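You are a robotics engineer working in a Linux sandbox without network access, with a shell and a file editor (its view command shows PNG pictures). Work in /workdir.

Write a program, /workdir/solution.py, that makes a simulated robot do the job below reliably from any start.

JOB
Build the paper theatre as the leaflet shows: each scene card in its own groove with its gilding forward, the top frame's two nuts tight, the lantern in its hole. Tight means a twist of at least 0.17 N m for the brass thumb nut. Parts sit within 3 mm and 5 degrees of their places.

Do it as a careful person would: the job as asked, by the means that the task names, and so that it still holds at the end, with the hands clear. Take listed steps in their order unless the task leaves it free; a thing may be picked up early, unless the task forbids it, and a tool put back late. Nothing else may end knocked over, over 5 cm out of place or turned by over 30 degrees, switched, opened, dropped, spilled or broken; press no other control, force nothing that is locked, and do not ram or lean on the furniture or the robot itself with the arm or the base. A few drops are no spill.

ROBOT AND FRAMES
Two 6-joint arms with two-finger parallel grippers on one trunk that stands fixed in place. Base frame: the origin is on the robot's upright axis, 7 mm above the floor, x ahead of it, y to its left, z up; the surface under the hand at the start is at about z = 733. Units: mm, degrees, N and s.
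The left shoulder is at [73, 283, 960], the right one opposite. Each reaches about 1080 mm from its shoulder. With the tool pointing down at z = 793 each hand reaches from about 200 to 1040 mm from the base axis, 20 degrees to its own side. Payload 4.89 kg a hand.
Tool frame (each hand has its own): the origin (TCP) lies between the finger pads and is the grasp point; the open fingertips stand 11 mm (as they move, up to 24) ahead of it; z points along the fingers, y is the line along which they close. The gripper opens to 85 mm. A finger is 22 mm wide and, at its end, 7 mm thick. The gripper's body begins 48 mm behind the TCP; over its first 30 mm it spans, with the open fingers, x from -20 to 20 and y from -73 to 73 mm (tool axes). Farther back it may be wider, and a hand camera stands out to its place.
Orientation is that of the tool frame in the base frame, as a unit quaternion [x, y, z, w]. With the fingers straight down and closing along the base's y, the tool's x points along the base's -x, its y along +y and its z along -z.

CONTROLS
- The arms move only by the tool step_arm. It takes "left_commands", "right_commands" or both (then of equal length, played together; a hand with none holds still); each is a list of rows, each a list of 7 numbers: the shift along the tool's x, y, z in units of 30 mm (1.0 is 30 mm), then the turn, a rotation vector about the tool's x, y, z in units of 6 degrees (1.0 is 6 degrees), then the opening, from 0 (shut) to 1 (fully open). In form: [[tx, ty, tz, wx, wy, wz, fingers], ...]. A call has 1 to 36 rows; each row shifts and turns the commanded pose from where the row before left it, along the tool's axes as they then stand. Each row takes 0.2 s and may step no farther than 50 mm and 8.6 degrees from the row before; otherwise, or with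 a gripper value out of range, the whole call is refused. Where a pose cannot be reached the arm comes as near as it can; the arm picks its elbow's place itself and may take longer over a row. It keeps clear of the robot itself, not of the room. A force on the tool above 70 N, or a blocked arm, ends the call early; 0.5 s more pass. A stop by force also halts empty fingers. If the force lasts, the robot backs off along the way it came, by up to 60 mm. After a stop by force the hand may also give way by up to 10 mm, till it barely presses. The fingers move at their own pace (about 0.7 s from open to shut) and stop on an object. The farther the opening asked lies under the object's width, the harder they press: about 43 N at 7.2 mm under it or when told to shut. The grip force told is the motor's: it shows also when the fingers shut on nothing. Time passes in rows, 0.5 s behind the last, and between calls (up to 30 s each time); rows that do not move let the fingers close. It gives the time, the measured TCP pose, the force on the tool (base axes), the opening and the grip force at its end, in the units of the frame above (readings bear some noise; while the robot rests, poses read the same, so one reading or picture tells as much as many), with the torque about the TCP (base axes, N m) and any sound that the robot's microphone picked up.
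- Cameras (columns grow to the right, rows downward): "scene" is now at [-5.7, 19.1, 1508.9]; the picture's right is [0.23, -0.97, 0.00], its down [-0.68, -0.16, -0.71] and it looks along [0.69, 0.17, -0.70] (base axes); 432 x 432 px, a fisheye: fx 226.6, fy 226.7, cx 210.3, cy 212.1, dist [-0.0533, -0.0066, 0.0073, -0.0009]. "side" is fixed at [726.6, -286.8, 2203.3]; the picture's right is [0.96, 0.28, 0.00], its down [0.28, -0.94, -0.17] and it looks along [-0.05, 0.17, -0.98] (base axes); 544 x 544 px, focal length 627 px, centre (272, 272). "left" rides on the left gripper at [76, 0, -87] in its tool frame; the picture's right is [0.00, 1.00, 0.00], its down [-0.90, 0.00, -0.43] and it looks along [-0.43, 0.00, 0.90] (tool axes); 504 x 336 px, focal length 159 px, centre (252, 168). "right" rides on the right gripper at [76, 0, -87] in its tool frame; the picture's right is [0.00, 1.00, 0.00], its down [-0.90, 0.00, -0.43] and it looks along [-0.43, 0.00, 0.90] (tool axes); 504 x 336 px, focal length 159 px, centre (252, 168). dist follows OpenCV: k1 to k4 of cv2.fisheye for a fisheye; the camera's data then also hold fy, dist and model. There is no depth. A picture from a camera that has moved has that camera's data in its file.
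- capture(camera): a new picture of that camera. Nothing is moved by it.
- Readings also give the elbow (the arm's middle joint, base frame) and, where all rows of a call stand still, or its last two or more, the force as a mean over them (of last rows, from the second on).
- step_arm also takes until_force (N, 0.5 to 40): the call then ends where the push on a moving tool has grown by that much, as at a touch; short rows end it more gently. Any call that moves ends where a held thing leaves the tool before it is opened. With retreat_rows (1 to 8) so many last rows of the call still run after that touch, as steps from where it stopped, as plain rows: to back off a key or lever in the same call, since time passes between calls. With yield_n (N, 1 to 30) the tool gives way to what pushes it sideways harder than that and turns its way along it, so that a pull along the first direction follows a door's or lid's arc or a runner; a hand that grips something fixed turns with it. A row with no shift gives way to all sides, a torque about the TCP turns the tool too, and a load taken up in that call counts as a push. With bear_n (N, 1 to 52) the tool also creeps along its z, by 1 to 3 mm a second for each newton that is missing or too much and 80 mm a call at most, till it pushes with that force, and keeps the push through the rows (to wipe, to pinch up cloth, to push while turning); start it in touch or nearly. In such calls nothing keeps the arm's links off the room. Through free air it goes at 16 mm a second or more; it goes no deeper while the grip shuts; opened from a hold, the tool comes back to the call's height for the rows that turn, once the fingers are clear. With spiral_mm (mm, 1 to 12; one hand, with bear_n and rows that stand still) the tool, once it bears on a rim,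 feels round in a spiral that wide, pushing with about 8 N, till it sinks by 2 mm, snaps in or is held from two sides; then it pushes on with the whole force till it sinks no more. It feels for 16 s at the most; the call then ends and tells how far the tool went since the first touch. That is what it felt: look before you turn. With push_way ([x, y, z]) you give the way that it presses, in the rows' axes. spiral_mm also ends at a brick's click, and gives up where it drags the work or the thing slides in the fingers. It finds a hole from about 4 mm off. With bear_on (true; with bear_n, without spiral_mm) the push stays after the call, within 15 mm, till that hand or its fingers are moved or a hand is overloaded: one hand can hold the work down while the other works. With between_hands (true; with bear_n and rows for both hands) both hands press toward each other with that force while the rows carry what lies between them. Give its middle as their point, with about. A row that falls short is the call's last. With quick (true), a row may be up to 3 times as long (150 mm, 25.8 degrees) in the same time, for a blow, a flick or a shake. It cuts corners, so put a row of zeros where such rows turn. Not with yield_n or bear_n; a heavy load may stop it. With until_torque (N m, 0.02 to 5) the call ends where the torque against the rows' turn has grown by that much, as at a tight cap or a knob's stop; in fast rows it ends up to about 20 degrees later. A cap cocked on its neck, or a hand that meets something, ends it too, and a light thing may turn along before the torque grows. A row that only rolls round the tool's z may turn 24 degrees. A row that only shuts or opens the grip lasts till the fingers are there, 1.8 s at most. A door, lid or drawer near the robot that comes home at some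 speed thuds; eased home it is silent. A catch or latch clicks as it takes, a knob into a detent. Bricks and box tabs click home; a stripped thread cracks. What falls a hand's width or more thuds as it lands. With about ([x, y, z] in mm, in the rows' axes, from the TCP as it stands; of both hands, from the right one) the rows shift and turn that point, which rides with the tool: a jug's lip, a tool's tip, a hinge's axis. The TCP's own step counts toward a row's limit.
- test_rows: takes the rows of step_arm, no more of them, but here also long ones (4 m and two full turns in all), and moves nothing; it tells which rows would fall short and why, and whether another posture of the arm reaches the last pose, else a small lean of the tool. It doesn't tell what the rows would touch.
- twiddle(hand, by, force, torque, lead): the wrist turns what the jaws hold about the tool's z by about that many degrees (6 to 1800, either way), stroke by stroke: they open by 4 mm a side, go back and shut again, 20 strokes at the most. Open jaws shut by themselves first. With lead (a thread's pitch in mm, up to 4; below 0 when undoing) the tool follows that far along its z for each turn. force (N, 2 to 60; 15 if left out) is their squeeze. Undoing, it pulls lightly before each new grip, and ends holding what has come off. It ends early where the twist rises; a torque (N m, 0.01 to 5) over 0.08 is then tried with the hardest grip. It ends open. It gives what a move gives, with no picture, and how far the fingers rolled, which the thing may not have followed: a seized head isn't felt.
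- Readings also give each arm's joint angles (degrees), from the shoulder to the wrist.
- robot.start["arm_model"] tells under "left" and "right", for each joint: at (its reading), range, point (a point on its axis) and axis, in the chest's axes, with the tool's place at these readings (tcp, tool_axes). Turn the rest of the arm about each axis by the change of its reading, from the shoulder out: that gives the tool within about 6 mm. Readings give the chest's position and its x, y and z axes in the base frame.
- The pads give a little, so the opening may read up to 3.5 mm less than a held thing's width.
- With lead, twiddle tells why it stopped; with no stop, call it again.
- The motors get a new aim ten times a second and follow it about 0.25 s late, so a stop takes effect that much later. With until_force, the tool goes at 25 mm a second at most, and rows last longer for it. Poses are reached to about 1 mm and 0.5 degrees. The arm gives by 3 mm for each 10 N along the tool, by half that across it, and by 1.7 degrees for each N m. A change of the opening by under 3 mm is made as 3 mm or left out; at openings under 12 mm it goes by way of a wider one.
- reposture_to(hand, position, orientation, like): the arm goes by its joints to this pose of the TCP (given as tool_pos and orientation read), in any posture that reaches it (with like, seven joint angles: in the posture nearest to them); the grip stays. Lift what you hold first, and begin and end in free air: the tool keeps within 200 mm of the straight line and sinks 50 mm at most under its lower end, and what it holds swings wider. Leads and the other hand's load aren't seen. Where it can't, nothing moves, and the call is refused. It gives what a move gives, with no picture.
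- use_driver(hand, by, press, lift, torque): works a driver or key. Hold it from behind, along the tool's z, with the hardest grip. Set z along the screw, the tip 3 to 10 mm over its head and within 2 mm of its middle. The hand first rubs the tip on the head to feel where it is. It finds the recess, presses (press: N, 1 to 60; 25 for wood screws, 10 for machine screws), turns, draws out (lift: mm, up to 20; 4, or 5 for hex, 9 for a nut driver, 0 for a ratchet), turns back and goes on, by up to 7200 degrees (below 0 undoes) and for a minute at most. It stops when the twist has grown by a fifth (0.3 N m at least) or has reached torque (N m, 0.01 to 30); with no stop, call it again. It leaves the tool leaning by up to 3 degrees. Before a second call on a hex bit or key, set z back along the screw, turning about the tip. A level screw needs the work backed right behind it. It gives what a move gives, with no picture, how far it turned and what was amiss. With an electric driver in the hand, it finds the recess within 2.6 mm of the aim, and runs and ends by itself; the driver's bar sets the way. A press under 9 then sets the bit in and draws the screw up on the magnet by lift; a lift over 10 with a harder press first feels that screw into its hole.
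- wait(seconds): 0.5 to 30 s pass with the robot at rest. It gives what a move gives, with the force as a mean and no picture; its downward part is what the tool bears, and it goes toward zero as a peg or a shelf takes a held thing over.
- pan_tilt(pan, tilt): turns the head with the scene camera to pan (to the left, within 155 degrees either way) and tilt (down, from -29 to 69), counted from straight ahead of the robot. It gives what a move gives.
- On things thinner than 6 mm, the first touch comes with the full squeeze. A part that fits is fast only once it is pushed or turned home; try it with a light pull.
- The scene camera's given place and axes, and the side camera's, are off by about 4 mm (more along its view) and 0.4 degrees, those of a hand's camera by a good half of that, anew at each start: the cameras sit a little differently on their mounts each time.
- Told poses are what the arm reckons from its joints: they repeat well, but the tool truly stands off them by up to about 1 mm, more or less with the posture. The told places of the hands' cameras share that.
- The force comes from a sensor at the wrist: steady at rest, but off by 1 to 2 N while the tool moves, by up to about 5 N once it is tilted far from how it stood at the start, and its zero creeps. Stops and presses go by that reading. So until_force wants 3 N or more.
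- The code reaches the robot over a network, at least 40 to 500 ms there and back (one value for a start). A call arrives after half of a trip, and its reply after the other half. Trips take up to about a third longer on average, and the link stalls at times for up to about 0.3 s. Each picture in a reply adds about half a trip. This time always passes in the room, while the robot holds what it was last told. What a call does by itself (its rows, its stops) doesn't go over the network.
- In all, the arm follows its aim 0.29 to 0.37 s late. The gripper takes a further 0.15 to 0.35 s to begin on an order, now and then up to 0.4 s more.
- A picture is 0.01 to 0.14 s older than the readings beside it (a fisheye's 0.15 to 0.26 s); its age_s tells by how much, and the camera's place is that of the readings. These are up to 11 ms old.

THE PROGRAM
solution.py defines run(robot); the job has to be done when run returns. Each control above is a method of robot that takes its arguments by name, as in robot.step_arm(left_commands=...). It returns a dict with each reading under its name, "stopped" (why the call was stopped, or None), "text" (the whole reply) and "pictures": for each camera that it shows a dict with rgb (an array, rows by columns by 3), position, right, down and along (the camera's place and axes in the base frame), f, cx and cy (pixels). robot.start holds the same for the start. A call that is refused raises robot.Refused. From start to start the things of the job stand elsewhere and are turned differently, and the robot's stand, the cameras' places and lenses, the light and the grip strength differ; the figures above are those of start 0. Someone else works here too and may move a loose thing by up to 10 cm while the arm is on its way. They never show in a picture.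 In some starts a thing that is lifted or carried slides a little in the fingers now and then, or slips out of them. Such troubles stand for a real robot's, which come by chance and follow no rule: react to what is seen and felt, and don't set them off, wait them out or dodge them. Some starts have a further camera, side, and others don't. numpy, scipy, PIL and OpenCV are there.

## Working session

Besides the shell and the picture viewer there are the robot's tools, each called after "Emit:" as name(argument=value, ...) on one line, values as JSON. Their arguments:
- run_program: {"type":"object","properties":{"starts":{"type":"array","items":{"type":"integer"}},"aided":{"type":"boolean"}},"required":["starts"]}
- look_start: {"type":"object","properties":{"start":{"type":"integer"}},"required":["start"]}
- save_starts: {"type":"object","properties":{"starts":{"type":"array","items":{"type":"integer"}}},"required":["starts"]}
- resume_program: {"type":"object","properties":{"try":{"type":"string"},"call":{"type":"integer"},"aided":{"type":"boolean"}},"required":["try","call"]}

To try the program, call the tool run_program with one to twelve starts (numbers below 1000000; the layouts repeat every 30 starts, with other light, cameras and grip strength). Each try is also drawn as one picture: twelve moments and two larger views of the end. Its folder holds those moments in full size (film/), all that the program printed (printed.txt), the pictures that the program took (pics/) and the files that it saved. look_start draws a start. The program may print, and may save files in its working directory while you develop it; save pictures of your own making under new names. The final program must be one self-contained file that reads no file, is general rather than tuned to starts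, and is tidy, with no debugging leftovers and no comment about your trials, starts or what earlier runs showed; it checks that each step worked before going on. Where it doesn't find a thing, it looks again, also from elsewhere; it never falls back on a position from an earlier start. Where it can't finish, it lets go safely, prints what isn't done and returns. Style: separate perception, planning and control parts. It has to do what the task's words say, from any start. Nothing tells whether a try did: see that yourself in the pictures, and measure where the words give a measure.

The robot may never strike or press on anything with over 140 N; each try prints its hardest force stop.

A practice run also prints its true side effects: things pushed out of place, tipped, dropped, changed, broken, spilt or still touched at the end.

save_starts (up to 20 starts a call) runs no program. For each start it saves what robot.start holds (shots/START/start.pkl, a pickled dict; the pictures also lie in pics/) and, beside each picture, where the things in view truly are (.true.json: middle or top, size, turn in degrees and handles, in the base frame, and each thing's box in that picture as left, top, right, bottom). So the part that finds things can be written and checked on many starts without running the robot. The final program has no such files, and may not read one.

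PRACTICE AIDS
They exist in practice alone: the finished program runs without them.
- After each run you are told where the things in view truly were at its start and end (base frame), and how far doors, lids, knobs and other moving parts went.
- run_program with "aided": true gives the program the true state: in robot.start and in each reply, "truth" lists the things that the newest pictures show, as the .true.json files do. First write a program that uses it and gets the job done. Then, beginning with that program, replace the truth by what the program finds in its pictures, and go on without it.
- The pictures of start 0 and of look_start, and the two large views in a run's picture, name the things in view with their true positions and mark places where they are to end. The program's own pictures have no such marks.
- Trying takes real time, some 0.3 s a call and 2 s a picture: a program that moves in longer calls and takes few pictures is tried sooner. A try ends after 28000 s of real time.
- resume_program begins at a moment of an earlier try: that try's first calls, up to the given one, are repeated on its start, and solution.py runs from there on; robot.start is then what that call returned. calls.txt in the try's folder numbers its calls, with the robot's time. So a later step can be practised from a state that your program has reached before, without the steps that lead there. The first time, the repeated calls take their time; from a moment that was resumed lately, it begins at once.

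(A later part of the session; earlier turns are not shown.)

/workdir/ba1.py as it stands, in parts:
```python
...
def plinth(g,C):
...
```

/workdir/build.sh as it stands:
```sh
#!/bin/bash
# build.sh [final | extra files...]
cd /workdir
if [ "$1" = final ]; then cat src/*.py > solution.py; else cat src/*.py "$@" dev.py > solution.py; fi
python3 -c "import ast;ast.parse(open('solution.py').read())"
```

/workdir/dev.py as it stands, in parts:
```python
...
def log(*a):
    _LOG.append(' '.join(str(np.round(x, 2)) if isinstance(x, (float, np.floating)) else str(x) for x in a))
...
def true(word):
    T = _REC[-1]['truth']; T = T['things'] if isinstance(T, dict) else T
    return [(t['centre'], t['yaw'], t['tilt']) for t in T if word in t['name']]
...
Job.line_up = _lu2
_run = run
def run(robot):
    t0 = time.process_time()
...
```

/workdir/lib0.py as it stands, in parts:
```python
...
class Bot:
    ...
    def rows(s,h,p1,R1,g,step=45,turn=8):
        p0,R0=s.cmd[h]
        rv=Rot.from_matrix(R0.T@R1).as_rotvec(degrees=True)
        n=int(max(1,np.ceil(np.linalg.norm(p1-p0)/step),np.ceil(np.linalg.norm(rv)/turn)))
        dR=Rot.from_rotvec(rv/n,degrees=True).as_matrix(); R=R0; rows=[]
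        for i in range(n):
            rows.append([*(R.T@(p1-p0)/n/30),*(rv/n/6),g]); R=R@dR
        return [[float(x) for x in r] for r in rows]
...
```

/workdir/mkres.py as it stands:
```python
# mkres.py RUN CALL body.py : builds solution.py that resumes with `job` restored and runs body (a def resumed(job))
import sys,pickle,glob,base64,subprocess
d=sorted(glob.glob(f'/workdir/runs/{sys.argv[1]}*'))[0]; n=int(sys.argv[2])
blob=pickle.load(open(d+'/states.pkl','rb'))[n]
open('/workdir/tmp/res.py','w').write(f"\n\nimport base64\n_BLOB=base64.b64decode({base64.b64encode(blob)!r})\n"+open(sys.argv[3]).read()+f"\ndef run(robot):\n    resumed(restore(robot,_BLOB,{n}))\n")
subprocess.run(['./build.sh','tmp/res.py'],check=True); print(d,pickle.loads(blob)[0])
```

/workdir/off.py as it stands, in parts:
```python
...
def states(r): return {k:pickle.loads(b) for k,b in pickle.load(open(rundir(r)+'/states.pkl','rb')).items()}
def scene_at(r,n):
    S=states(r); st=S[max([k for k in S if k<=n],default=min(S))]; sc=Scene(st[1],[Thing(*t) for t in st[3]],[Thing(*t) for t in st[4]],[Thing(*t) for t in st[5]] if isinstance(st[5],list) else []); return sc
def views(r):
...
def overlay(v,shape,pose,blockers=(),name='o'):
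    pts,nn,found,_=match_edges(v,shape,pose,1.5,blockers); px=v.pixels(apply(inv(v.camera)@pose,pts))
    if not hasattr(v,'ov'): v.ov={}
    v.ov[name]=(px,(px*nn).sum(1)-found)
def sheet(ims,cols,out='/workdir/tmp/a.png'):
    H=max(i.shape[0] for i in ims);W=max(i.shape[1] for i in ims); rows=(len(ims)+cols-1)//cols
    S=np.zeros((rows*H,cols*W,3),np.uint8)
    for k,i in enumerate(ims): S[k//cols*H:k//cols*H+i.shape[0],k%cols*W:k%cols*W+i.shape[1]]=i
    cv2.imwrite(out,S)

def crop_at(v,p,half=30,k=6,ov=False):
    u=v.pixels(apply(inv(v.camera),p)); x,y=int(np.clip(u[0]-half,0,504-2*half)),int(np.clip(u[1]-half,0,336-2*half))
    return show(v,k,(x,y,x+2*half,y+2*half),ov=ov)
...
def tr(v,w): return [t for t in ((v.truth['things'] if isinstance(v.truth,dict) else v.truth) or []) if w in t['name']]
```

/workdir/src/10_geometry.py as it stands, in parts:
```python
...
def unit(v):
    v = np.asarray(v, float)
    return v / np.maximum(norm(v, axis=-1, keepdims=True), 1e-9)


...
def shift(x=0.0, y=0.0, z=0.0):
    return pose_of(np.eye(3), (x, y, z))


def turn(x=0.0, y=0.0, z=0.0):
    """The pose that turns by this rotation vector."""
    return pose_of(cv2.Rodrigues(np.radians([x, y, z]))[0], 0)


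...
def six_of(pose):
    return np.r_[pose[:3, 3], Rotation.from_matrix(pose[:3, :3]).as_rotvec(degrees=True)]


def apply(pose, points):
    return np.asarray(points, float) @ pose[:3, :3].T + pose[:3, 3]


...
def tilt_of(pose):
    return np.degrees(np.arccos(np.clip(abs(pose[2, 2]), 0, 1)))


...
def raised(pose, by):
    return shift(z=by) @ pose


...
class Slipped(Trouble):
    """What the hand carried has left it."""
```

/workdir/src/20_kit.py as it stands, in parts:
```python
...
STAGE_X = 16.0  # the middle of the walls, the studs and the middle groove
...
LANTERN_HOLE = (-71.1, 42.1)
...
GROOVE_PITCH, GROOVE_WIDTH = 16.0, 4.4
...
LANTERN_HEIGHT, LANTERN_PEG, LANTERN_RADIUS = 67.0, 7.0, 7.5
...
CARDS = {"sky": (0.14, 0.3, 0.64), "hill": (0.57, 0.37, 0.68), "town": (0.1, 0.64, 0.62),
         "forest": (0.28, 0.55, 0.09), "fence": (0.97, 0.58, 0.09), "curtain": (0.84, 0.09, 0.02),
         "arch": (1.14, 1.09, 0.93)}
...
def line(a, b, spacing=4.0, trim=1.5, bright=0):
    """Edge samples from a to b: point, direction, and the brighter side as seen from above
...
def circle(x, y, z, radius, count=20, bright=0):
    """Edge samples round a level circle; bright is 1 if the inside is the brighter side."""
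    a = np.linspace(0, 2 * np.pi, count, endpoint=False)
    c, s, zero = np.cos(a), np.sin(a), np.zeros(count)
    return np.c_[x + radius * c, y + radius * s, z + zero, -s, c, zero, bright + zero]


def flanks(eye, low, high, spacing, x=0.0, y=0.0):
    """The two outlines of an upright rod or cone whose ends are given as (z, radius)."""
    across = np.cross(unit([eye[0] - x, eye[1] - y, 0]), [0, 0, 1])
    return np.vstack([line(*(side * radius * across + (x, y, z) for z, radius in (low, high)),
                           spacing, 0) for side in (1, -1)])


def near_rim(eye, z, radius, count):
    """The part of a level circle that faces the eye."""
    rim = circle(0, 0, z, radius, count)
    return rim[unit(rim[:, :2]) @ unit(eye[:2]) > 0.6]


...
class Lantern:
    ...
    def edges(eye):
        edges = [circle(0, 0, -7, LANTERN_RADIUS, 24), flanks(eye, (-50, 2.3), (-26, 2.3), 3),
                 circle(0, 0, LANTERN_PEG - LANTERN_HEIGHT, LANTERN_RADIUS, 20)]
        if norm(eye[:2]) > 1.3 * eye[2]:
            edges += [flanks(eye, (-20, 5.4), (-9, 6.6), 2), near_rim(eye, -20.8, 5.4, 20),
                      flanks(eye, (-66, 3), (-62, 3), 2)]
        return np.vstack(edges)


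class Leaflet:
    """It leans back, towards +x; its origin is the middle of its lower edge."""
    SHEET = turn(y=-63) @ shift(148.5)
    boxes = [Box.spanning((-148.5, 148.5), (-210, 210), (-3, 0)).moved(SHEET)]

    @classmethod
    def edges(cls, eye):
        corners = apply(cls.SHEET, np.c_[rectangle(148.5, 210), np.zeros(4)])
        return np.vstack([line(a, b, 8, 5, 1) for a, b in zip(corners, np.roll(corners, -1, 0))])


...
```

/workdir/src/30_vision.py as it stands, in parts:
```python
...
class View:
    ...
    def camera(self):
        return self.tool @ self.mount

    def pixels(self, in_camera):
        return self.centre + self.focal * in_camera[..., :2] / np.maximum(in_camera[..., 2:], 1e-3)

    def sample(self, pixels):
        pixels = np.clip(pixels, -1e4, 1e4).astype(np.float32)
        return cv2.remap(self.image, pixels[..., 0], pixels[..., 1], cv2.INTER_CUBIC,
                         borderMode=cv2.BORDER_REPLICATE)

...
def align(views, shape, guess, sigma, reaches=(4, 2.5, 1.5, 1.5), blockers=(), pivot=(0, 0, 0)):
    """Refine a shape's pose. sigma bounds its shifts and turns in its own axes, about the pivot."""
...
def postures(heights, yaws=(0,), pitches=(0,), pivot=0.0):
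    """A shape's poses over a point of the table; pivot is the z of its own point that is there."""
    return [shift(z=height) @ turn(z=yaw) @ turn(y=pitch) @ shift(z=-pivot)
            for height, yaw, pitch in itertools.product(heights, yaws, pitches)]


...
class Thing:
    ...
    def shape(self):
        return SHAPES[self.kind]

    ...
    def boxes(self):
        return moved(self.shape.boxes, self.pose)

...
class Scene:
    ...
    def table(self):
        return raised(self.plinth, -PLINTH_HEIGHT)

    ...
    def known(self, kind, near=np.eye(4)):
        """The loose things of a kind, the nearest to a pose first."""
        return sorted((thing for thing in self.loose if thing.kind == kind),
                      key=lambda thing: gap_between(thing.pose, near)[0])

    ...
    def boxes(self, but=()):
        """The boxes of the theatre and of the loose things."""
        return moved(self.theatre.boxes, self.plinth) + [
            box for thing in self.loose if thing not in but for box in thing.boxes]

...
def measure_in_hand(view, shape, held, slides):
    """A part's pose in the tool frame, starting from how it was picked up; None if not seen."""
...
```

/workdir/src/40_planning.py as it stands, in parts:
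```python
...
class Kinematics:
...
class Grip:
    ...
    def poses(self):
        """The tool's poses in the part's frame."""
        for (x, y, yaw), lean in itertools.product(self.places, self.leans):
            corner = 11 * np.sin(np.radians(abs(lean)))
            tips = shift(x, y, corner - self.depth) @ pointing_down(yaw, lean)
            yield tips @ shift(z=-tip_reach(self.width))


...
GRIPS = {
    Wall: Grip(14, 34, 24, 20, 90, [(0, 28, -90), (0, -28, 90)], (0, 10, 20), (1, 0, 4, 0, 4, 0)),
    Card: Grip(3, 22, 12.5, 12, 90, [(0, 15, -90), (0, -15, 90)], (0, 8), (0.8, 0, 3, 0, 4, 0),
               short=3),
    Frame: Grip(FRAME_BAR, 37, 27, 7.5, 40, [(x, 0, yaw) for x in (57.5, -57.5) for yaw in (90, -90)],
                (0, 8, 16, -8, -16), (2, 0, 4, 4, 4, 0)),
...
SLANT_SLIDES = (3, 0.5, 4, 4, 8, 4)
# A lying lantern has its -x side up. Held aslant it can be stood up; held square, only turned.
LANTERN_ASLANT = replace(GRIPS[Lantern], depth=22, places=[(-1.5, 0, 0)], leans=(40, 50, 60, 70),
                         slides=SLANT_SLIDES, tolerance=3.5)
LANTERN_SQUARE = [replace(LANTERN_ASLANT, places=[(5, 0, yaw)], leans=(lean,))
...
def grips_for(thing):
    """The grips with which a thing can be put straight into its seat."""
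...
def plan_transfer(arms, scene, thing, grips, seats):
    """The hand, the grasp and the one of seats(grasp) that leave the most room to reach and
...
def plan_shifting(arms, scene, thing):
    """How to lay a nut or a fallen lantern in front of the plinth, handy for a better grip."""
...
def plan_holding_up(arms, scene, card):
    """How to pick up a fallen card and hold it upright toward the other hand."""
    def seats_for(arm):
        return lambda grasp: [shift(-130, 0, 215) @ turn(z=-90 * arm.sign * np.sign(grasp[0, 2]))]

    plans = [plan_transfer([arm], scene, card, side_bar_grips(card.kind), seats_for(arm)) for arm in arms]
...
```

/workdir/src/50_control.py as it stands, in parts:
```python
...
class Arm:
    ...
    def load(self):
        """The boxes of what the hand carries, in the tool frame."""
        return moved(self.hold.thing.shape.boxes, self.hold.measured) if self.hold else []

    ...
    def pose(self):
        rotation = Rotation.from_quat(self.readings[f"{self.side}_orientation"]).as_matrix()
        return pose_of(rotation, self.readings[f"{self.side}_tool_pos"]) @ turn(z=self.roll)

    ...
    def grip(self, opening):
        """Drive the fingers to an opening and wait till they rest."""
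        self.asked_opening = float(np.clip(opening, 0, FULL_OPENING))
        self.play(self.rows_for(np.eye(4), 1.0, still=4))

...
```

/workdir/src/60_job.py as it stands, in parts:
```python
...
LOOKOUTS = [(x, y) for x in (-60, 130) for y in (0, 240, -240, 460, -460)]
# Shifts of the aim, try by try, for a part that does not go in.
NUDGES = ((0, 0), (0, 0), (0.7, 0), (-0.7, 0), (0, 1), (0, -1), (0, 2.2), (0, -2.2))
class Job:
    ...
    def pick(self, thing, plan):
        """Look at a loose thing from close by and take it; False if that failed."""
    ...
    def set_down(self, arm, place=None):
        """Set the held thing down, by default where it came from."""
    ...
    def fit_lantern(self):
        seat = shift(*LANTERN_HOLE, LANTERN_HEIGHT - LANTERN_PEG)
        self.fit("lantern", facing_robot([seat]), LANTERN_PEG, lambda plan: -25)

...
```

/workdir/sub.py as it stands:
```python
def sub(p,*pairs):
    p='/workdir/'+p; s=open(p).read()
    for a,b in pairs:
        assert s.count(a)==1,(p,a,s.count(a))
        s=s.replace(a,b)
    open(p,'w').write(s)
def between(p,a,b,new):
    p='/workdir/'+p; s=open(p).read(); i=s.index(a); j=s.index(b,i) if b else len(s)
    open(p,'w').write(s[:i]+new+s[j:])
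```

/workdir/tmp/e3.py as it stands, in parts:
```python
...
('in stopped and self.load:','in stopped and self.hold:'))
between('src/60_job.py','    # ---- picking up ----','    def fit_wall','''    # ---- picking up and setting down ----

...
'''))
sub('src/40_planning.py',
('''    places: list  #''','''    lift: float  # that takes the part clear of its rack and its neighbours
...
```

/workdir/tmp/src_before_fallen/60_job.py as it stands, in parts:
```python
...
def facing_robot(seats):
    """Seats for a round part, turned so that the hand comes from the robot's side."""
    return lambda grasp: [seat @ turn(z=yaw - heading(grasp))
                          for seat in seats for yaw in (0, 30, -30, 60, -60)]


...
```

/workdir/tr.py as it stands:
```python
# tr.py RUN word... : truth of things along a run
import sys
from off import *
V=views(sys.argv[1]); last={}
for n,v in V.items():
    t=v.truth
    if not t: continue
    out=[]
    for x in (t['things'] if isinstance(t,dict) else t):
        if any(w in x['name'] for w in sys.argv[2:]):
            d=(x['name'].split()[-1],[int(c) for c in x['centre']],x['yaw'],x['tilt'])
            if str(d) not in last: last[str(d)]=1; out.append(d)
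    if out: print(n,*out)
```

```bash
cd /workdir && cat > tmp/ed.py <<'E'
from sub import *
sub('src/60_job.py',("# Shifts of the aim","FARTHEST_LOOK = 200.0  # behind this, the hand would come near the leaflet\n# Shifts of the aim"))
E
./py tmp/ed.py; cat > tmp/p1.py <<'E'
from off import *
import types,time
def arms_of(r):
    st=states(r); st=st[min(st)]
    return [types.SimpleNamespace(kinematics=Kinematics(st[7],s),side=s,sign=1 if s=='left' else -1) for s in('right','left')]
def state_for(r,word): return [k for k,s in states(r).items() if word in str(s[0])]
for d in sorted(glob.glob('runs/02[78]_*')):
    r=os.path.basename(d); arms=arms_of(r); out=[]; t0=time.time()
    for name in('fence','curtain','hill'):
        ks=state_for(r,name)
        if not ks: continue
        for pitch in(90,-90,27,-27) if name!='hill' else (27,-27):
            sc=scene_at(r,ks[0]); c=sc.known(name)[0]
            c.pose=raised(c.pose,-86+16.5)@turn(y=pitch)@shift(z=86); c.fallen=(1,); seat=shift(STAGE_X+GROOVE_PITCH*(3-list(CARDS).index(name)),0,86)
            p=plan_transfer(arms,sc,c,grips_for(c),lambda g:[seat])
            if p: out.append(f'{name[0]}{pitch}:d{p.grip.depth:.0f}'); continue
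            p=plan_holding_up(arms,sc,c)
            q=p and plan_transfer([a for a in arms if a is not p.arm],Scene(sc.plinth,[t for t in sc.loose if t is not c],sc.built,sc.slots),Thing(name,sc.plinth@p.seat),[GRIPS[Card]],lambda g:[seat])
            out.append(f'{name[0]}{pitch}:'+('NO1' if not p else 'NO2' if not q else p.arm.side[0]))
    ks=state_for(r,'lantern')
    for (x,y) in ((-110,-150),(-60,-400)) if ks else ():
        s=''
        for yaw in range(-180,180,45):
            sc=scene_at(r,ks[0]); c=sc.known('lantern')[0]; c.pose=sc.table@shift(x,y)@postures([7.5],[yaw],[90],-33)[0]; c.fallen=(1,)
            p=plan_transfer(arms,sc,c,grips_for(c),facing_robot([shift(*LANTERN_HOLE,60)]))
            s+=f'{tilt_of(p.grasp)/10:.0f}' if p else 's' if plan_shifting(arms,sc,c) else 'X'
        out.append(s)
    print(r,sc.plinth[:2,3].round(),*out,f'{time.time()-t0:.0f}s')
E
./py tmp/p1.py
```

```text
027_start11 [ 749. -178.] f90:NO1 f-90:NO1 f27:NO2 f-27:d6 c90:r c-90:l c27:d6 c-27:d6 h27:NO2 h-27:d6 XXXXXss5 ss555555 5s
027_start14 [ 734. -226.] f90:NO1 f-90:NO1 f27:NO2 f-27:d6 c90:NO2 c-90:l c27:d6 c-27:d6 h27:NO2 h-27:d6 XXXXXss4 ss555555 6s
027_start17 [716.  68.] f90:l f-90:NO1 f27:d6 f-27:d6 c90:r c-90:l c27:d6 c-27:d6 h27:d6 h-27:d6 XXXXXsss s555555s 4s
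027_start18 [666.  -5.] f90:l f-90:NO1 f27:d6 f-27:d6 c90:r c-90:l c27:d6 c-27:d6 h27:d6 h-27:d6 XXXXXsss s555555s 4s
027_start19 [701.  50.] f90:l f-90:NO1 f27:d6 f-27:d6 c90:r c-90:l c27:d6 c-27:d6 h27:d6 h-27:d6 XXXXXsss s555555s 4s
027_start20 [690. -70.] f90:l f-90:NO1 f27:d6 f-27:d6 c90:r c-90:l c27:d6 c-27:d6 h27:d6 h-27:d6 XXXXXXsX s555555s 4s
028_start21 [ 756. -126.] f90:NO1 f-90:NO1 f27:r f-27:d6 c90:r c-90:l c27:d6 c-27:d6 h27:NO2 h-27:d6 XXXXXss5 ss555555 5s
028_start22 [ 651. -117.] f90:l f-90:NO1 f27:d6 f-27:d6 c90:r c-90:l c27:d6 c-27:d6 h27:d6 h-27:d6 XXXXXss5 ss555555 4s
028_start23 [ 599. -136.] h27:d6 h-27:d6 0s
028_start24 [718. -31.] f90:l f-90:NO1 f27:d6 f-27:d6 c90:r c-90:l c27:d6 c-27:d6 h27:d6 h-27:d6 XXXXXsss s555555s 4s
028_start25 [ 682. -104.] f90:l f-90:NO1 f27:d6 f-27:d6 c90:r c-90:l c27:d6 c-27:d6 h27:d6 h-27:d6 XXXXXss5 ss555555 4s
028_start26 [725.  67.] f90:l f-90:NO1 f27:d6 f-27:d6 c90:r c-90:l c27:d6 c-27:d6 h27:d6 h-27:d6 XXXXXsss s555555s 4s
028_start27 [608. -41.] f90:l f-90:NO1 f27:d6 f-27:d6 c90:r c-90:l c27:d6 c-27:d6 h27:d6 h-27:d6 XXXXXss5 ss555555 4s
028_start28 [766. -23.] f90:l f-90:NO1 f27:d6 f-27:d6 c90:r c-90:l c27:d6 c-27:d6 h27:d6 h-27:d6 XXXXXsss s555655s 4s
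028_start29 [ 756. -124.] f90:NO1 f-90:NO1 f27:d6 f-27:d6 c90:r c-90:l c27:d6 c-27:d6 h27:l h-27:d6 XXXXXsss s555555s 5s
028_start30 [675. -89.] f90:l f-90:NO1 f27:d6 f-27:d6 c90:r c-90:l c27:d6 c-27:d6 h27:d6 h-27:d6 XXXXXsss s555555s 4s
028_start31 [707.  91.] f90:l f-90:NO1 f27:d6 f-27:d6 c90:r c-90:l c27:d6 c-27:d6 h27:d6 h-27:d6 2s
028_start32 [717. -97.] f90:l f-90:NO1 f27:d6 f-27:d6 h27:d6 h-27:d6 1s
```

```bash
cd /workdir && cat > tmp/ed.py <<'E'
from sub import *
sub('src/40_planning.py',('''    def seats_for(arm):
        return lambda grasp: [shift(-130, 0, 215) @ turn(z=-90 * arm.sign * np.sign(grasp[0, 2]))]
''','''    ahead = inv(scene.plinth) @ shift(scene.plinth[0, 3] - 100, 0, scene.plinth[2, 3] + 240)

    def seats_for(arm):
        return lambda grasp: [ahead @ turn(z=-90 * arm.sign * np.sign(grasp[0, 2]))]
'''),("replace(GRIPS[Lantern], depth=22, places=[(-1.5, 0, 0)], leans=(40, 50, 60, 70),\n                         slides","replace(GRIPS[Lantern], opening=30, depth=22, places=[(-1.5, 0, 0)],\n                         leans=(40, 50, 60, 70), slides"))
sub('tmp/p1.py',("(-110,-150)","(-140,-100)"),("glob.glob('runs/02[78]_*'))","glob.glob('runs/02[78]_*'))[::2]"))
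E
./py tmp/ed.py; ./py tmp/p1.py
```

```text
027_start11 [ 749. -178.] f90:NO1 f-90:NO1 f27:NO2 f-27:d6 c90:r c-90:l c27:d6 c-27:d6 h27:NO2 h-27:d6 ss55ss55 ss555555 5s
027_start17 [716.  68.] f90:l f-90:NO1 f27:d6 f-27:d6 c90:r c-90:l c27:d6 c-27:d6 h27:d6 h-27:d6 s555ss5s s555555s 4s
027_start19 [701.  50.] f90:l f-90:NO1 f27:d6 f-27:d6 c90:r c-90:l c27:d6 c-27:d6 h27:d6 h-27:d6 s555ss5s s555555s 4s
028_start21 [ 756. -126.] f90:NO1 f-90:NO1 f27:r f-27:d6 c90:r c-90:l c27:d6 c-27:d6 h27:NO2 h-27:d6 ss55ss55 ss555555 5s
028_start23 [ 599. -136.] h27:d6 h-27:d6 0s
028_start25 [ 682. -104.] f90:l f-90:NO1 f27:d6 f-27:d6 c90:r c-90:l c27:d6 c-27:d6 h27:d6 h-27:d6 ss55ss55 ss555555 5s
028_start27 [608. -41.] f90:l f-90:NO1 f27:d6 f-27:d6 c90:r c-90:l c27:d6 c-27:d6 h27:d6 h-27:d6 ss55ss55 ss555555 5s
028_start29 [ 756. -124.] f90:NO1 f-90:NO1 f27:d6 f-27:d6 c90:r c-90:l c27:d6 c-27:d6 h27:NO2 h-27:d6 s555ss5s s555555s 5s
028_start31 [707.  91.] f90:l f-90:NO1 f27:d6 f-27:d6 c90:r c-90:l c27:d6 c-27:d6 h27:d6 h-27:d6 2s
```

```bash
cd /workdir && cat > tmp/ed.py <<'E'
from sub import *
sub('dev.py',("_run = run\n",'''_DROP = {}
_play = Arm.play
def _play2(self, rows, **o):
    k = self.hold and self.hold.thing.kind
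    if k in _DROP and not o and any(any(r[:6]) for r in rows):
        if _DROP[k] < len(rows):
            n = _DROP.pop(k); rows = [list(r) for r in rows[:n + 3]]
            rows += [[0] * 7 for _ in range(n + 3 - len(rows))]
            for r in rows[n:]: r[6] = (self.hold.grip.width + 4) / 85
            h, self.hold = self.hold, None
            _play(self, rows); self.hold = h; log('INJECTED', k, n)
            raise Slipped('injected')
        _DROP[k] -= len(rows)
    return _play(self, rows, **o)
Arm.play = _play2
_co = Job.close_on
def _co2(thing, plan, goal):
    T = _REC[-1]['truth']; T = T['things'] if isinstance(T, dict) else T
    if T:
        c = apply(thing.pose, (0, 0, thing.shape.boxes[0].pose[2, 3])); t = min(T, key=lambda t: norm(t['centre'] - c))
        log('AIM', thing.kind, 'fallen' * bool(thing.fallen), c - t['centre'], round(np.degrees(np.arccos(min(1, thing.pose[2, 2])))), t['tilt'], t['name'])
    r = _co(thing, plan, goal)
    if not r: log('MISSED', thing.kind)
    return r
Job.close_on = staticmethod(_co2)
_run = run
'''))
E
./py tmp/ed.py; cat > exp/dl.py <<'E'
def unbuild(job, home):
    scene = job.scene; part = scene.built.pop(); thing = Thing(part.kind, scene.plinth @ part.pose, 500, CARDS.get(part.kind)); scene.loose.append(thing)
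    seat = inv(scene.plinth) @ home
    plan = plan_transfer(job.arms, scene, thing, [GRIPS[thing.shape]], facing_robot([seat]) if thing.shape in (Nut, Lantern) else lambda g: [seat])
    assert job.pick(thing, plan); job.set_down(plan.arm, scene.plinth @ plan.seat); thing.merit = 500; scene.loose.append(thing)
def resumed(job):
    home = job.scene.known('lantern')[0].pose.copy()
    for n in ROWS:
        _DROP['lantern'] = n; job.fit_lantern(); print(n, _N[0], true('lantern'))
        unbuild(job, home)
ROWS = (7, 12, 15, 18, 21, 24, 28)
E
python3 - <<'E'
import pickle
for r in ('028_start27','028_start22','028_start26'):
    S=pickle.load(open(f'/workdir/runs/{r}/states.pkl','rb')); print(r,[(k,pickle.loads(b)[0][-1]) for k,b in S.items()])
E
cat > lg.sh <<'E'
#!/bin/bash
# key lines of a run's log
grep -E "^(STATE|INJECTED|AIM|MISSED|GONE|PLAN|SETDOWN|TROUBLE|SLIPPED|SEATED|INHAND|FELT)|   fallen|   spot|thud" /workdir/runs/$1*/log.txt | grep -vE "injected|${2:-zzzz}" | sed -E 's/ +/ /g; s/(\.[0-9])[0-9]/\1/g; s/step_arm.*G=//' | cut -c1-170
E
chmod +x lg.sh
```

```text
028_start27 [(23, 1), (47, -1), (74, 'sky'), (103, 'hill'), (130, 'town'), (157, 'forest'), (184, 'fence'), (211, 'curtain'), (240, 'arch'), (267, 'fit_frame'), (309, -1), (340, 1), (366, 'tighten_nuts'), (438, 'fit_lantern')]
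028_start22 [(23, 1), (47, -1), (72, 'sky'), (111, 'hill'), (138, 'town'), (164, 'forest'), (190, 'fence'), (216, 'curtain'), (242, 'arch'), (271, 'fit_frame'), (303, -1), (328, 1), (355, 'tighten_nuts'), (420, 'fit_lantern')]
028_start26 [(23, 1), (47, -1), (73, 'sky'), (100, 'hill'), (132, 'town'), (162, 'forest'), (191, 'fence'), (218, 'curtain'), (245, 'arch'), (266, 'fit_frame'), (301, -1), (330, 1), (359, 'tighten_nuts'), (435, 'fit_lantern')]
```

```bash
cd /workdir && python3 mkres.py 028_start22 420 exp/dl.py; sed -n '419,422p' runs/028_start22/calls.txt | cut -c1-120
```

```text
/workdir/runs/028_start22 ('fit_lantern',)
419 1309.8 s step_arm
420 1313.5 s step_arm
421 1316.4 s step_arm
422 1321.5 s step_arm
```

Emit:
resume_program(try="028_start22", call=420, aided=true)

```text
start 22: the program ran to its end; ended at 1615 s after 127 calls; force stops 0; side effects: none; picture: runs/031_start22/film.png
truly, at the start (base frame, mm): grooved wall middle [715.0, 111.0, 784.0], turned 174.0 degrees; grooved wall middle [622.0, -351.0, 784.0], turned 174.0 degrees; sky scene card middle [574.0, -345.0, 779.0], turned -96.0 degrees; hill scene card middle [628.0, 121.0, 779.0], turned -96.0 degrees; town scene card middle [548.0, 130.0, 779.0], turned -96.0 degrees; forest scene card middle [535.0, -341.0, 779.0], turned -96.0 degrees; fence scene card middle [666.0, 117.0, 779.0], turned -96.0 degrees; curtain scene card middle [496.0, -337.0, 779.0], turned -96.0 degrees; arch scene card middle [587.0, 126.0, 779.0], turned -96.0 degrees; top frame middle [736.0, -415.0, 736.0], turned -95.0 degrees; toy street lantern middle [551.0, -464.0, 770.0], turned -96.0 degrees; brass thumb nut middle [528.0, -44.0, 738.0], turned -147.0 degrees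; brass thumb nut middle [853.0, 46.0, 738.0], turned 99.0 degrees; theatre plinth middle [651.0, -118.0, 795.0], turned -96.0 degrees; leaflet middle [972.0, -278.0, 864.0], turned -98.0 degrees
truly, at the end (base frame, mm): grooved wall middle [674.0, -50.0, 789.0], turned -96.0 degrees; grooved wall middle [659.0, -188.0, 789.0], turned 83.0 degrees; sky scene card middle [714.0, -126.0, 792.0], turned -97.0 degrees; hill scene card middle [698.0, -124.0, 792.0], turned -97.0 degrees; town scene card middle [682.0, -121.0, 792.0], turned -97.0 degrees; forest scene card middle [666.0, -118.0, 792.0], turned -97.0 degrees; fence scene card middle [651.0, -117.0, 792.0], turned -97.0 degrees; curtain scene card middle [635.0, -114.0, 792.0], turned -97.0 degrees; arch scene card middle [619.0, -114.0, 792.0], turned -97.0 degrees; top frame middle [667.0, -118.0, 842.0], turned -97.0 degrees; toy street lantern middle [610.0, -86.0, 761.0], turned 78.0 degrees; brass thumb nut middle [656.0, -206.0, 853.0], turned 161.0 degrees; brass thumb nut middle [676.0, -31.0, 853.0], turned 61.0 degrees; theatre plinth middle [650.0, -117.0, 795.0], turned -97.0 degrees
7 464 [([584.0, -68.0, 776.0], -112.0, 0)]
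FAILED Trouble('the part does not sit in its place')
```

```bash
cd /workdir && ./lg.sh 031; python3 tr.py 031_start22 lantern | tail -22
```

```text
STATE 420 ('fit_lantern',)
PLAN lantern [ -58.6 -356.1 53.5 -0.2 -0.1 0.1] right grasp [2.1 3.7 6.1] pick -126.4 put 0.0 lean 10.0 2.1
AIM lantern [ 0.3 0.2 -0.4] 0 0 toy street lantern
INJECTED lantern 7
 spot Lantern [430, 432, 434]
 fallen Lantern [430, 432, 434] [ 574.6 -468.4 743.8] tilt 78 153; [ 574.5 -468.4 743.8] tilt 77 152; [ 574.5 -468.4 743.7] tilt 77 151;
PLAN lantern-FALLEN [ -2.3 -361.7 -12.6 6.9 102.1 -2.9] right grasp [-20.3 0. 2.2] pick -12.9 put -0.0 lean 50.0 -2.3
AIM lantern fallen [-0.3 0.4 -0.6] 103 103 toy street lantern
INHAND Lantern 449 [ 0.4 -3.8 0.0] TRUE lantern off [ 1.3 -0.4 0.0] tilt 1 est [-0.9 -0.2 1.2 ]
INHAND Lantern 451 [0.6 3.4 0.1] TRUE lantern off [ 0.6 -0.5 -0.4] tilt 5 est [ 0.3 -0.3 1.2]
SEATED lantern [ 0.1 -0.6 0.2 -0.0 -0.0 -0. ]
PLAN lantern [-70.9 41.4 60. 0. 0. -0. ] right grasp [-4.2 0. 6.1] pick -6.5 put 60.0 lean 10.0 1.5
AIM lantern [ 0.2 0.5 -1.0] 1 0 toy street lantern
SETDOWN
INHAND Lantern 473 [ 0.1 -1.6 -0. ] TRUE lantern off [-0.2 0.2 -1.2] tilt 0 est [-0.8 0.0 -0.1]
STATE 483 ('fit_lantern',)
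PLAN lantern [ -58.8 -355.7 54.6 -0.2 0.0 60.0] right grasp [4.2 0. 6.1] pick -126.4 put -0.0 lean 10.0 2.1
AIM lantern [ 0.5 -0.1 -0.4] 0 0 toy street lantern
INJECTED lantern 4
 spot Lantern [494, 496, 498]
 fallen Lantern [494, 496, 498] [ 522.3 -421.4 749.8] tilt 67 108; [ 522.3 -421.4 749.8] tilt 66 105; [ 522.3 -421.5 749.7] tilt 67 103;
PLAN lantern-FALLEN [ -81.0 -288.7 14.8 -40.0 57.5 58.6] right grasp [-17.3 0. 3.9] pick 61.0 put -0.0 lean 40.0 -1.1
AIM lantern fallen [0.3 0.2 0.5] 66 66 toy street lantern
INHAND Lantern 507 [ 0.8 -3.8 0.0] TRUE lantern off [-0.3 -0.4 1.1 ] tilt 1 est [-1.2 -0.4 1.1]
INHAND Lantern 509 [ 0.9 -3.5 0.3] TRUE lantern off [-0.1 -0.1 1.5] tilt 4 est [-1.2 -0.4 1.2]
INHAND Lantern 519 [ 1.2 -2.5 -0.6] TRUE lantern off [ 0.2 -1.0 0.3] tilt 5 est [-0.6 -0.6 0.4 ]
INHAND Lantern 521 [ 1.5 -2.5 -0.0] TRUE lantern off [-0.0 -0.5 0.7] tilt 4 est [-0.7 -0.7 0.5 ]
SEATED lantern None
SEATED lantern None
SEATED lantern None
AIM lantern fallen [-136.6 -233.8 -39.4] 66 0 grooved wall
MISSED lantern
TROUBLE ('the part does not sit in its place',) ['g:1888', 'fit_lantern:1736', 'fit:1703', 'put_in:1693']
TROUBLE Trouble('the part does not sit in its place') ['run:1962', 'run:1817', 'resumed:1812', 'g:1888', 'fit_lantern:1736', 'fit:1703', 'put_in:1693']
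423 ('lantern', [551, -464, 770], -96.0, 0)
430 ('lantern', [575, -469, 744], -99.0, 103)
449 ('lantern', [580, -92, 805], -113.0, 1)
451 ('lantern', [584, -67, 795], -113.0, 5)
464 ('lantern', [584, -68, 776], -112.0, 0)
473 ('lantern', [549, -463, 815], -53.0, 0)
486 ('lantern', [551, -464, 770], -53.0, 0)
494 ('lantern', [522, -422, 749], 105.0, 66)
507 ('lantern', [581, -92, 804], 15.0, 1)
509 ('lantern', [586, -67, 794], 15.0, 4)
519 ('lantern', [581, -93, 801], 14.0, 5)
521 ('lantern', [586, -67, 794], 14.0, 4)
536 ('lantern', [610, -86, 761], 78.0, 82)
```

```bash
cd /workdir && grep -E "^#(45[2-9]|46[0-2]|51[0-7]|52[0-9]|53[0-4]) |LINEUP" runs/031_start22/log.txt | sed -E 's/ +/ /g; s/right step_arm//; s/t=[0-9.]+//; s/M=.*G=[0-9.]+//' | cut -c1-230
```

```text
LINEUP [562.36 -64.76 811.04]
#452   n=4 p=[562.9 -64.7 826.9] w=14.0 F=[-1.8 -3.7 -2.6]  
#453   n=4 p=[562.7 -64.6 825.6] w=14.0 F=[-1.6 -4. -3.4]  
#454   n=4 p=[562.4 -65.5 826.4] w=14.0 F=[-1.7 -3.6 -2.7]  
#455   n=4 p=[561.6 -64.3 826.3] w=14.0 F=[-1.5 -4.2 -3. ]  
#456   n=4 p=[562.7 -64.3 826. ] w=14.0 F=[-1.9 -4. -2.8]  
#457   n=4 p=[562.1 -65.6 827. ] w=14.0 F=[-1.4 -3.6 -2.9]  
#458   n=14 {'until_force': 4} p=[562.2 -65.5 813.1] w=14.0 F=[-1.3 -4. -2.7]  
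#459   n=7 {'until_force': 4} p=[562.2 -65.5 811.5] w=14.0 F=[-1.3 -3.6 -2.2]  stopped in row 5 (right hand): TOUCH 
#460   n=5 {'bear_n': 5} p=[562.6 -65.2 811.3] w=14.0 F=[-1.4 -3.9 4.7]  
#461   n=5 p=[562.5 -65.2 811.3] w=26.5 F=[-1.6 -3.5 -2.4]  
#462   n=5 p=[562.9 -65.1 838.2] w=26.8 F=[-1.7 -4. -3.2]  
LINEUP [569.22 -65.43 814.18]
#510   n=4 p=[569.4 -65.4 828.9] w=14.5 F=[-0.8 -2.1 -1.9]  
#511   n=4 p=[569.3 -65.5 829.4] w=14.5 F=[-0.8 -2. -2.7]  
#512   n=4 p=[569.6 -65.1 830. ] w=14.5 F=[-0.9 -2.2 -2.6]  
#513   n=4 p=[568.4 -65.9 828.7] w=14.5 F=[-1.1 -2.4 -2.7]  
#514   n=4 p=[569.9 -65.1 829.5] w=14.5 F=[-0.9 -1.9 -2.6]  
#515   n=4 p=[568.8 -65.5 828.7] w=14.5 F=[-1.4 -2.3 -2.3]  
#516   n=13 {'until_force': 4} p=[568.9 -65.6 822.2] w=14.5 F=[-1. -2.1 -1.3]  stopped in row 10 (right hand): TOUCH 
#517   n=5 {'bear_n': 5} p=[569.1 -64.7 821.9] w=14.5 F=[-0.2 -2.9 4.5]  
#520   n=5 p=[569.7 -65.5 833.2] w=14.5 F=[-1.2 -1.8 -2.3]  
LINEUP [569.14 -65.64 813.42]
#522   n=4 p=[568.8 -65.3 829.3] w=14.5 F=[-1.1 -2.3 -2.2]  
#523   n=4 p=[569.5 -65.8 827.9] w=14.5 F=[-0.9 -1.9 -2. ]  
#524   n=4 p=[569.7 -66.2 829. ] w=14.5 F=[-0.7 -2.2 -2.6]  
#525   n=4 p=[568.5 -65.4 827.6] w=14.5 F=[-0.6 -2.4 -2.1]  
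#526   n=4 p=[569.5 -66.2 828.8] w=14.5 F=[-1.1 -2.1 -2.4]  
#527   n=4 p=[569. -64.8 828.4] w=14.5 F=[-1. -2.5 -3.3]  
#528   n=13 {'until_force': 4} p=[568.9 -64.8 821.8] w=14.5 F=[-0.5 -1.6 -1.4]  stopped in row 10 (right hand): TOUCH 
#529   n=5 {'bear_n': 5} p=[569.4 -64.7 821.6] w=14.5 F=[-0.5 -2.8 4.6]  
#530   n=5 {'bear_n': 8, 'spiral_mm': 4} p=[570. -60.2 815.6] w=14.0 F=[-0.9 -1.3 5.2]  the right tool went since the first touch: [0.3, 4.4, -6.0]
#531   n=8 {'until_force': 4} p=[570. -61.2 815.6] w=13.5 F=[-1.1 -2.2 -2.1]  stopped in row 4 (right hand): TOUCH 
#532   n=5 {'bear_n': 5} p=[569.6 -60.7 815.4] w=13.5 F=[-0.6 -2.7 4.2]  
#533   n=5 p=[569.6 -60.9 815.6] w=27.2 F=[-1.3 -2.3 -2.8]  
#534   n=5 p=[569.6 -61.3 842.3] w=27.2 F=[-0.8 -1.9 -3.1]  
```

```bash
cd /workdir && cat > tmp/q.py <<'E'
from off import *
V=views('031_start22'); ims=[]
for n in (449,507):
    v=V[n]; c=tr(v,'lantern')[0]['centre']; pose=shift(*c)@shift(z=33.5)
    f=align([v],Lantern,pose,(.01,1,1,1,.01,.01),(3,2,1.5)); pose=f.pose; print(f.values,f.support)
    eye=apply(inv(pose),v.camera[:3,3]); ac=np.cross(unit([eye[0],eye[1],0]),[0,0,1]); print(eye)
    Z,R=np.meshgrid(np.arange(5,-75,-.1),np.arange(-12,12,.1)); P=R[...,None]*ac+Z[...,None]*np.array([0,0,1.])
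    im=np.clip(v.sample(v.pixels(apply(inv(v.camera)@pose,P)))[...,::-1]*1.5,0,255).astype('u1').copy()
    for z in range(50,800,50): cv2.line(im,(z,0),(z,15 if (z-50)%100 else 30),(0,0,255),1)
    for y in (45,70,95,120,145,170,195): im[y,::8]=(0,0,255)
    ims.append(im); v.ov={}; overlay(v,Lantern,pose); ims.append(np.ascontiguousarray(np.rot90(crop_at(v,c,57,7,True),-1)[280:520]))
sheet(ims,2)
E
./py tmp/q.py
```

```text
[-0.   -0.08  0.3   0.19  0.   -0.  ] 0.55
[-136.49   16.61    1.58]
[ 0.   -0.04 -0.07 -0.38 -0.   -0.  ] 0.5357142857142857
[-133.59   16.32   24.71]
```

View /workdir/tmp/a.png

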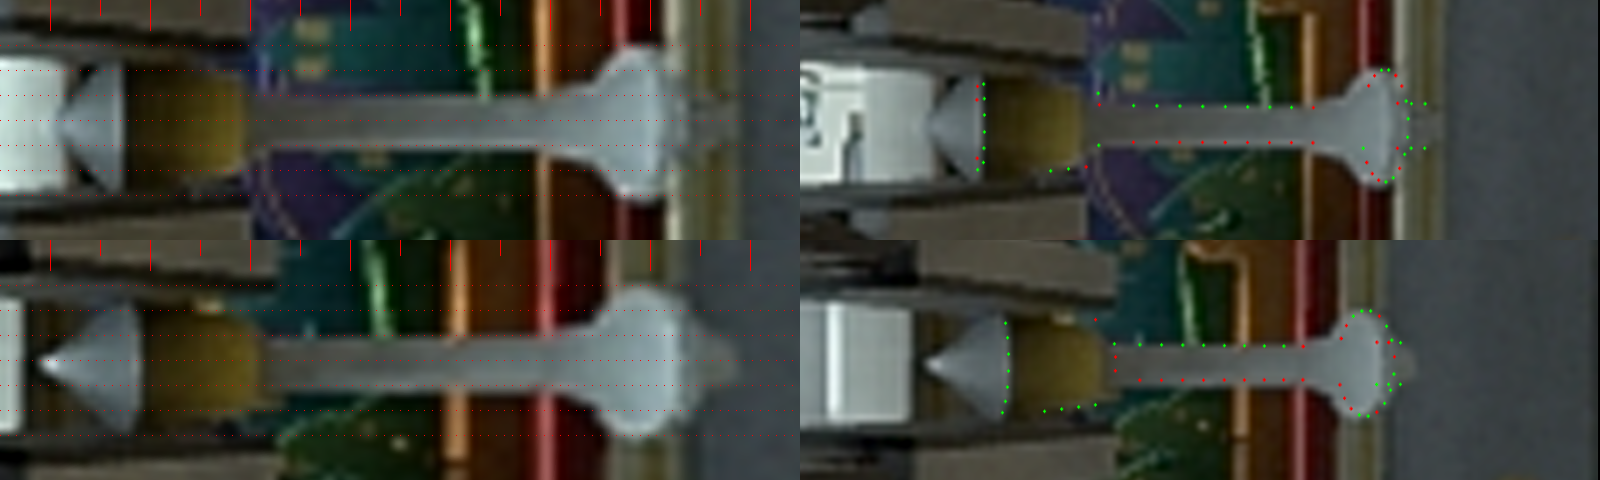

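```bash
cd /workdir && cat > tmp/ed.py <<'E'
from sub import *
between('src/20_kit.py','        edges = [circle(0, 0, -7, LANTERN_RADIUS, 24), flanks','class Leaflet','''        edges = [circle(0, 0, -7, LANTERN_RADIUS, 24), flanks(eye, (-47, 2.6), (-25, 2.6), 2.7)]
        foot = (LANTERN_PEG - LANTERN_HEIGHT, LANTERN_RADIUS, 20)
        if norm(eye[:2]) < 1.3 * eye[2]:
            return np.vstack([*edges, circle(0, 0, *foot)])
        return np.vstack([*edges, near_rim(eye, *foot, -0.2), near_rim(eye, -19.8, 5, 20),
                          flanks(eye, (-19, 5), (-9, 6.6), 2), flanks(eye, (-66, 3), (-63, 3), 1.5)])


''')
sub('src/20_kit.py',('''def near_rim(eye, z, radius, count):
    """The part of a level circle that faces the eye."""''','''def near_rim(eye, z, radius, count, facing=0.6):
    """The part of a level circle that faces the eye by at least this cosine."""'''),("@ unit(eye[:2]) > 0.6]","@ unit(eye[:2]) > facing]"))
E
cat > tmp/q.py <<'E'
from off import *
E=[]
for d in sorted(glob.glob('runs/02[78]_*'))+['runs/031_start22']:
    r=os.path.basename(d); L=open(d+'/log.txt').read(); ns=[int(x) for x in re.findall(r'INHAND Lantern (\d+)',L)]
    if not ns: continue
    V=views(r)
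    for n in ns:
        v=V[n]; T=tr(v,'lantern')[0]
        if r.startswith('031') and n!=473:
            lean=50 if n<470 else 40; g=next(replace(LANTERN_ASLANT,leans=(lean,)).poses()); sl=SLANT_SLIDES
        else: lean=10*round(tilt_of(V[ns[0]].tool)/10) if n!=473 else 10; g=next(replace(GRIPS[Lantern],leans=(lean,),places=[(0,0,0)]).poses()); sl=GRIPS[Lantern].slides
        p=measure_in_hand(v,Lantern,inv(g),sl)
        if p is None: print(r,n,None); continue
        e=np.r_[six_of(p@g)[3:5],(apply(v.tool@p,(0,0,-33.5))-T['centre'])@v.tool[:3,:3]]
        if lean>20: print(n,e,tilt_of(v.tool@p).round(1),T['tilt'])
        else: E.append(np.r_[lean,e])
E=np.array(E); print(len(E),E.mean(0),E.std(0))
E
./py tmp/q.py; ./py tmp/ed.py; ./py tmp/q.py
```

```text
027_start11 468 None
027_start11 470 None
027_start11 482 None
028_start28 464 None
449 [ 0.48 -3.84 -2.28  0.27  1.14] 3.9 1
451 [ 0.38 -3.8  -1.5   0.35  1.6 ] 0.3 5
507 [ 0.84 -3.93 -0.78  0.05 -0.08] 3.7 1
509 [ 0.97 -3.65 -0.96 -0.26 -0.46] 0.1 4
519 [ 1.25 -2.52 -0.92  0.42  0.03] 1.7 5
521 [ 1.56 -2.61 -0.66 -0.2  -0.36] 0.1 4
25 [10.    0.06 -0.51 -0.34  0.12  0.09] [0.   0.6  0.39 0.41 0.44 0.61]
449 [ 0.5   3.6  -0.52  0.25  0.63] 3.5 1
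451 [ 0.51  3.35 -0.2   0.28  1.63] 7.2 5
507 [ 0.51 -4.01 -0.64  0.15 -0.31] 3.8 1
509 [ 0.43 -3.79 -0.97 -0.08 -0.57] 0.5 4
519 [ 1.36 -2.46 -0.99  0.37  0.15] 1.7 5
521 [ 1.14 -2.5  -0.69 -0.08 -0.26] 0.3 4
29 [10.    0.15 -0.51 -0.33  0.12 -0.  ] [0.   0.6  0.4  0.43 0.45 0.62]
```

```bash
cd /workdir && cat > tmp/ed.py <<'E'
from sub import *
between('src/20_kit.py','        foot = (LANTERN_PEG','class Leaflet','''        if norm(eye[:2]) < 1.3 * eye[2]:
            return np.vstack([*edges, circle(0, 0, -60, LANTERN_RADIUS, 20)])
        rims = ((-19.8, 5), (-58, LANTERN_RADIUS), (-60, LANTERN_RADIUS), (-LANTERN_HEIGHT, 3))
        return np.vstack([*edges, *(near_rim(eye, z, radius, 20) for z, radius in rims),
                          flanks(eye, (-19, 5), (-9, 6.6), 2), flanks(eye, (-66, 3), (-63, 3), 1.5),
                          flanks(eye, (-60, LANTERN_RADIUS), (-58, LANTERN_RADIUS), 1)])


''')
sub('src/20_kit.py',('''def near_rim(eye, z, radius, count, facing=0.6):
    """The part of a level circle that faces the eye by at least this cosine."""''','''def near_rim(eye, z, radius, count):
    """The part of a level circle that faces the eye."""'''),("@ unit(eye[:2]) > facing]","@ unit(eye[:2]) > 0.6]"))
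E
./py tmp/ed.py; ./py tmp/q.py; ./py tmp/f1.py 031_start22:430,432,434:lantern 031_start22:494,496,498:lantern 027_start20:452,454,457,459:lantern
```

```text
449 [ 0.24 -3.91 -2.24  0.34  1.06] 4.0 1
451 [ 0.46  3.08 -0.35  0.29  1.83] 6.9 5
507 [ 0.51 -2.07  0.71  0.15 -1.28] 2.1 1
509 [ 0.48 -1.93  0.35 -0.08 -1.52] 1.6 4
519 [ 1.32 -3.46 -0.9   0.38 -0.33] 0.8 5
521 [ 1.05 -3.31 -0.71 -0.05 -0.51] 0.9 4
29 [10.    0.15 -0.51 -0.33  0.12 -0.  ] [0.   0.6  0.4  0.43 0.45 0.62]
031_start22 lantern 11.7s 0.78@1.1 0.78@2.0 0.77@5.6 0.42@24.9 0.42@24.8 0.37@40.2 0.37@29.3 0.37@30.0 0.37@40.9 (array([0.13, 0.57, 0.93]), 87, 103)
     merit 147 sup 0.81 [-1.34  0.76 -0.03] 99 103
     merit 146 sup 0.81 [-1.34  0.75 -0.04] 99 103
031_start22 lantern 10.8s 0.75@5.2 0.74@5.3 0.74@5.0 0.43@36.4 0.38@33.6 0.38@33.6 (array([-1.68, -0.6 ,  4.89]), 74, 66)
     merit 106 sup 0.74 [0.45 0.58 0.2 ] 66 66
     merit 101 sup 0.73 [0.4  0.53 0.16] 66 66
027_start20 lantern 15.3s 0.82@2.4 0.82@2.1 0.82@2.4 0.82@1.9 0.42@29.9 0.42@30.0 0.41@27.5 0.39@281.3 0.39@13.4 0.29@148.9 0.29@127.5 0.29@151.8 (array([-1.53, -1.29, -1.25]), 109, 116)
     merit 162 sup 0.76 [ 0.86 -0.74 -1.51] 115 116
     merit 160 sup 0.76 [ 0.85 -0.72 -1.42] 115 116
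```

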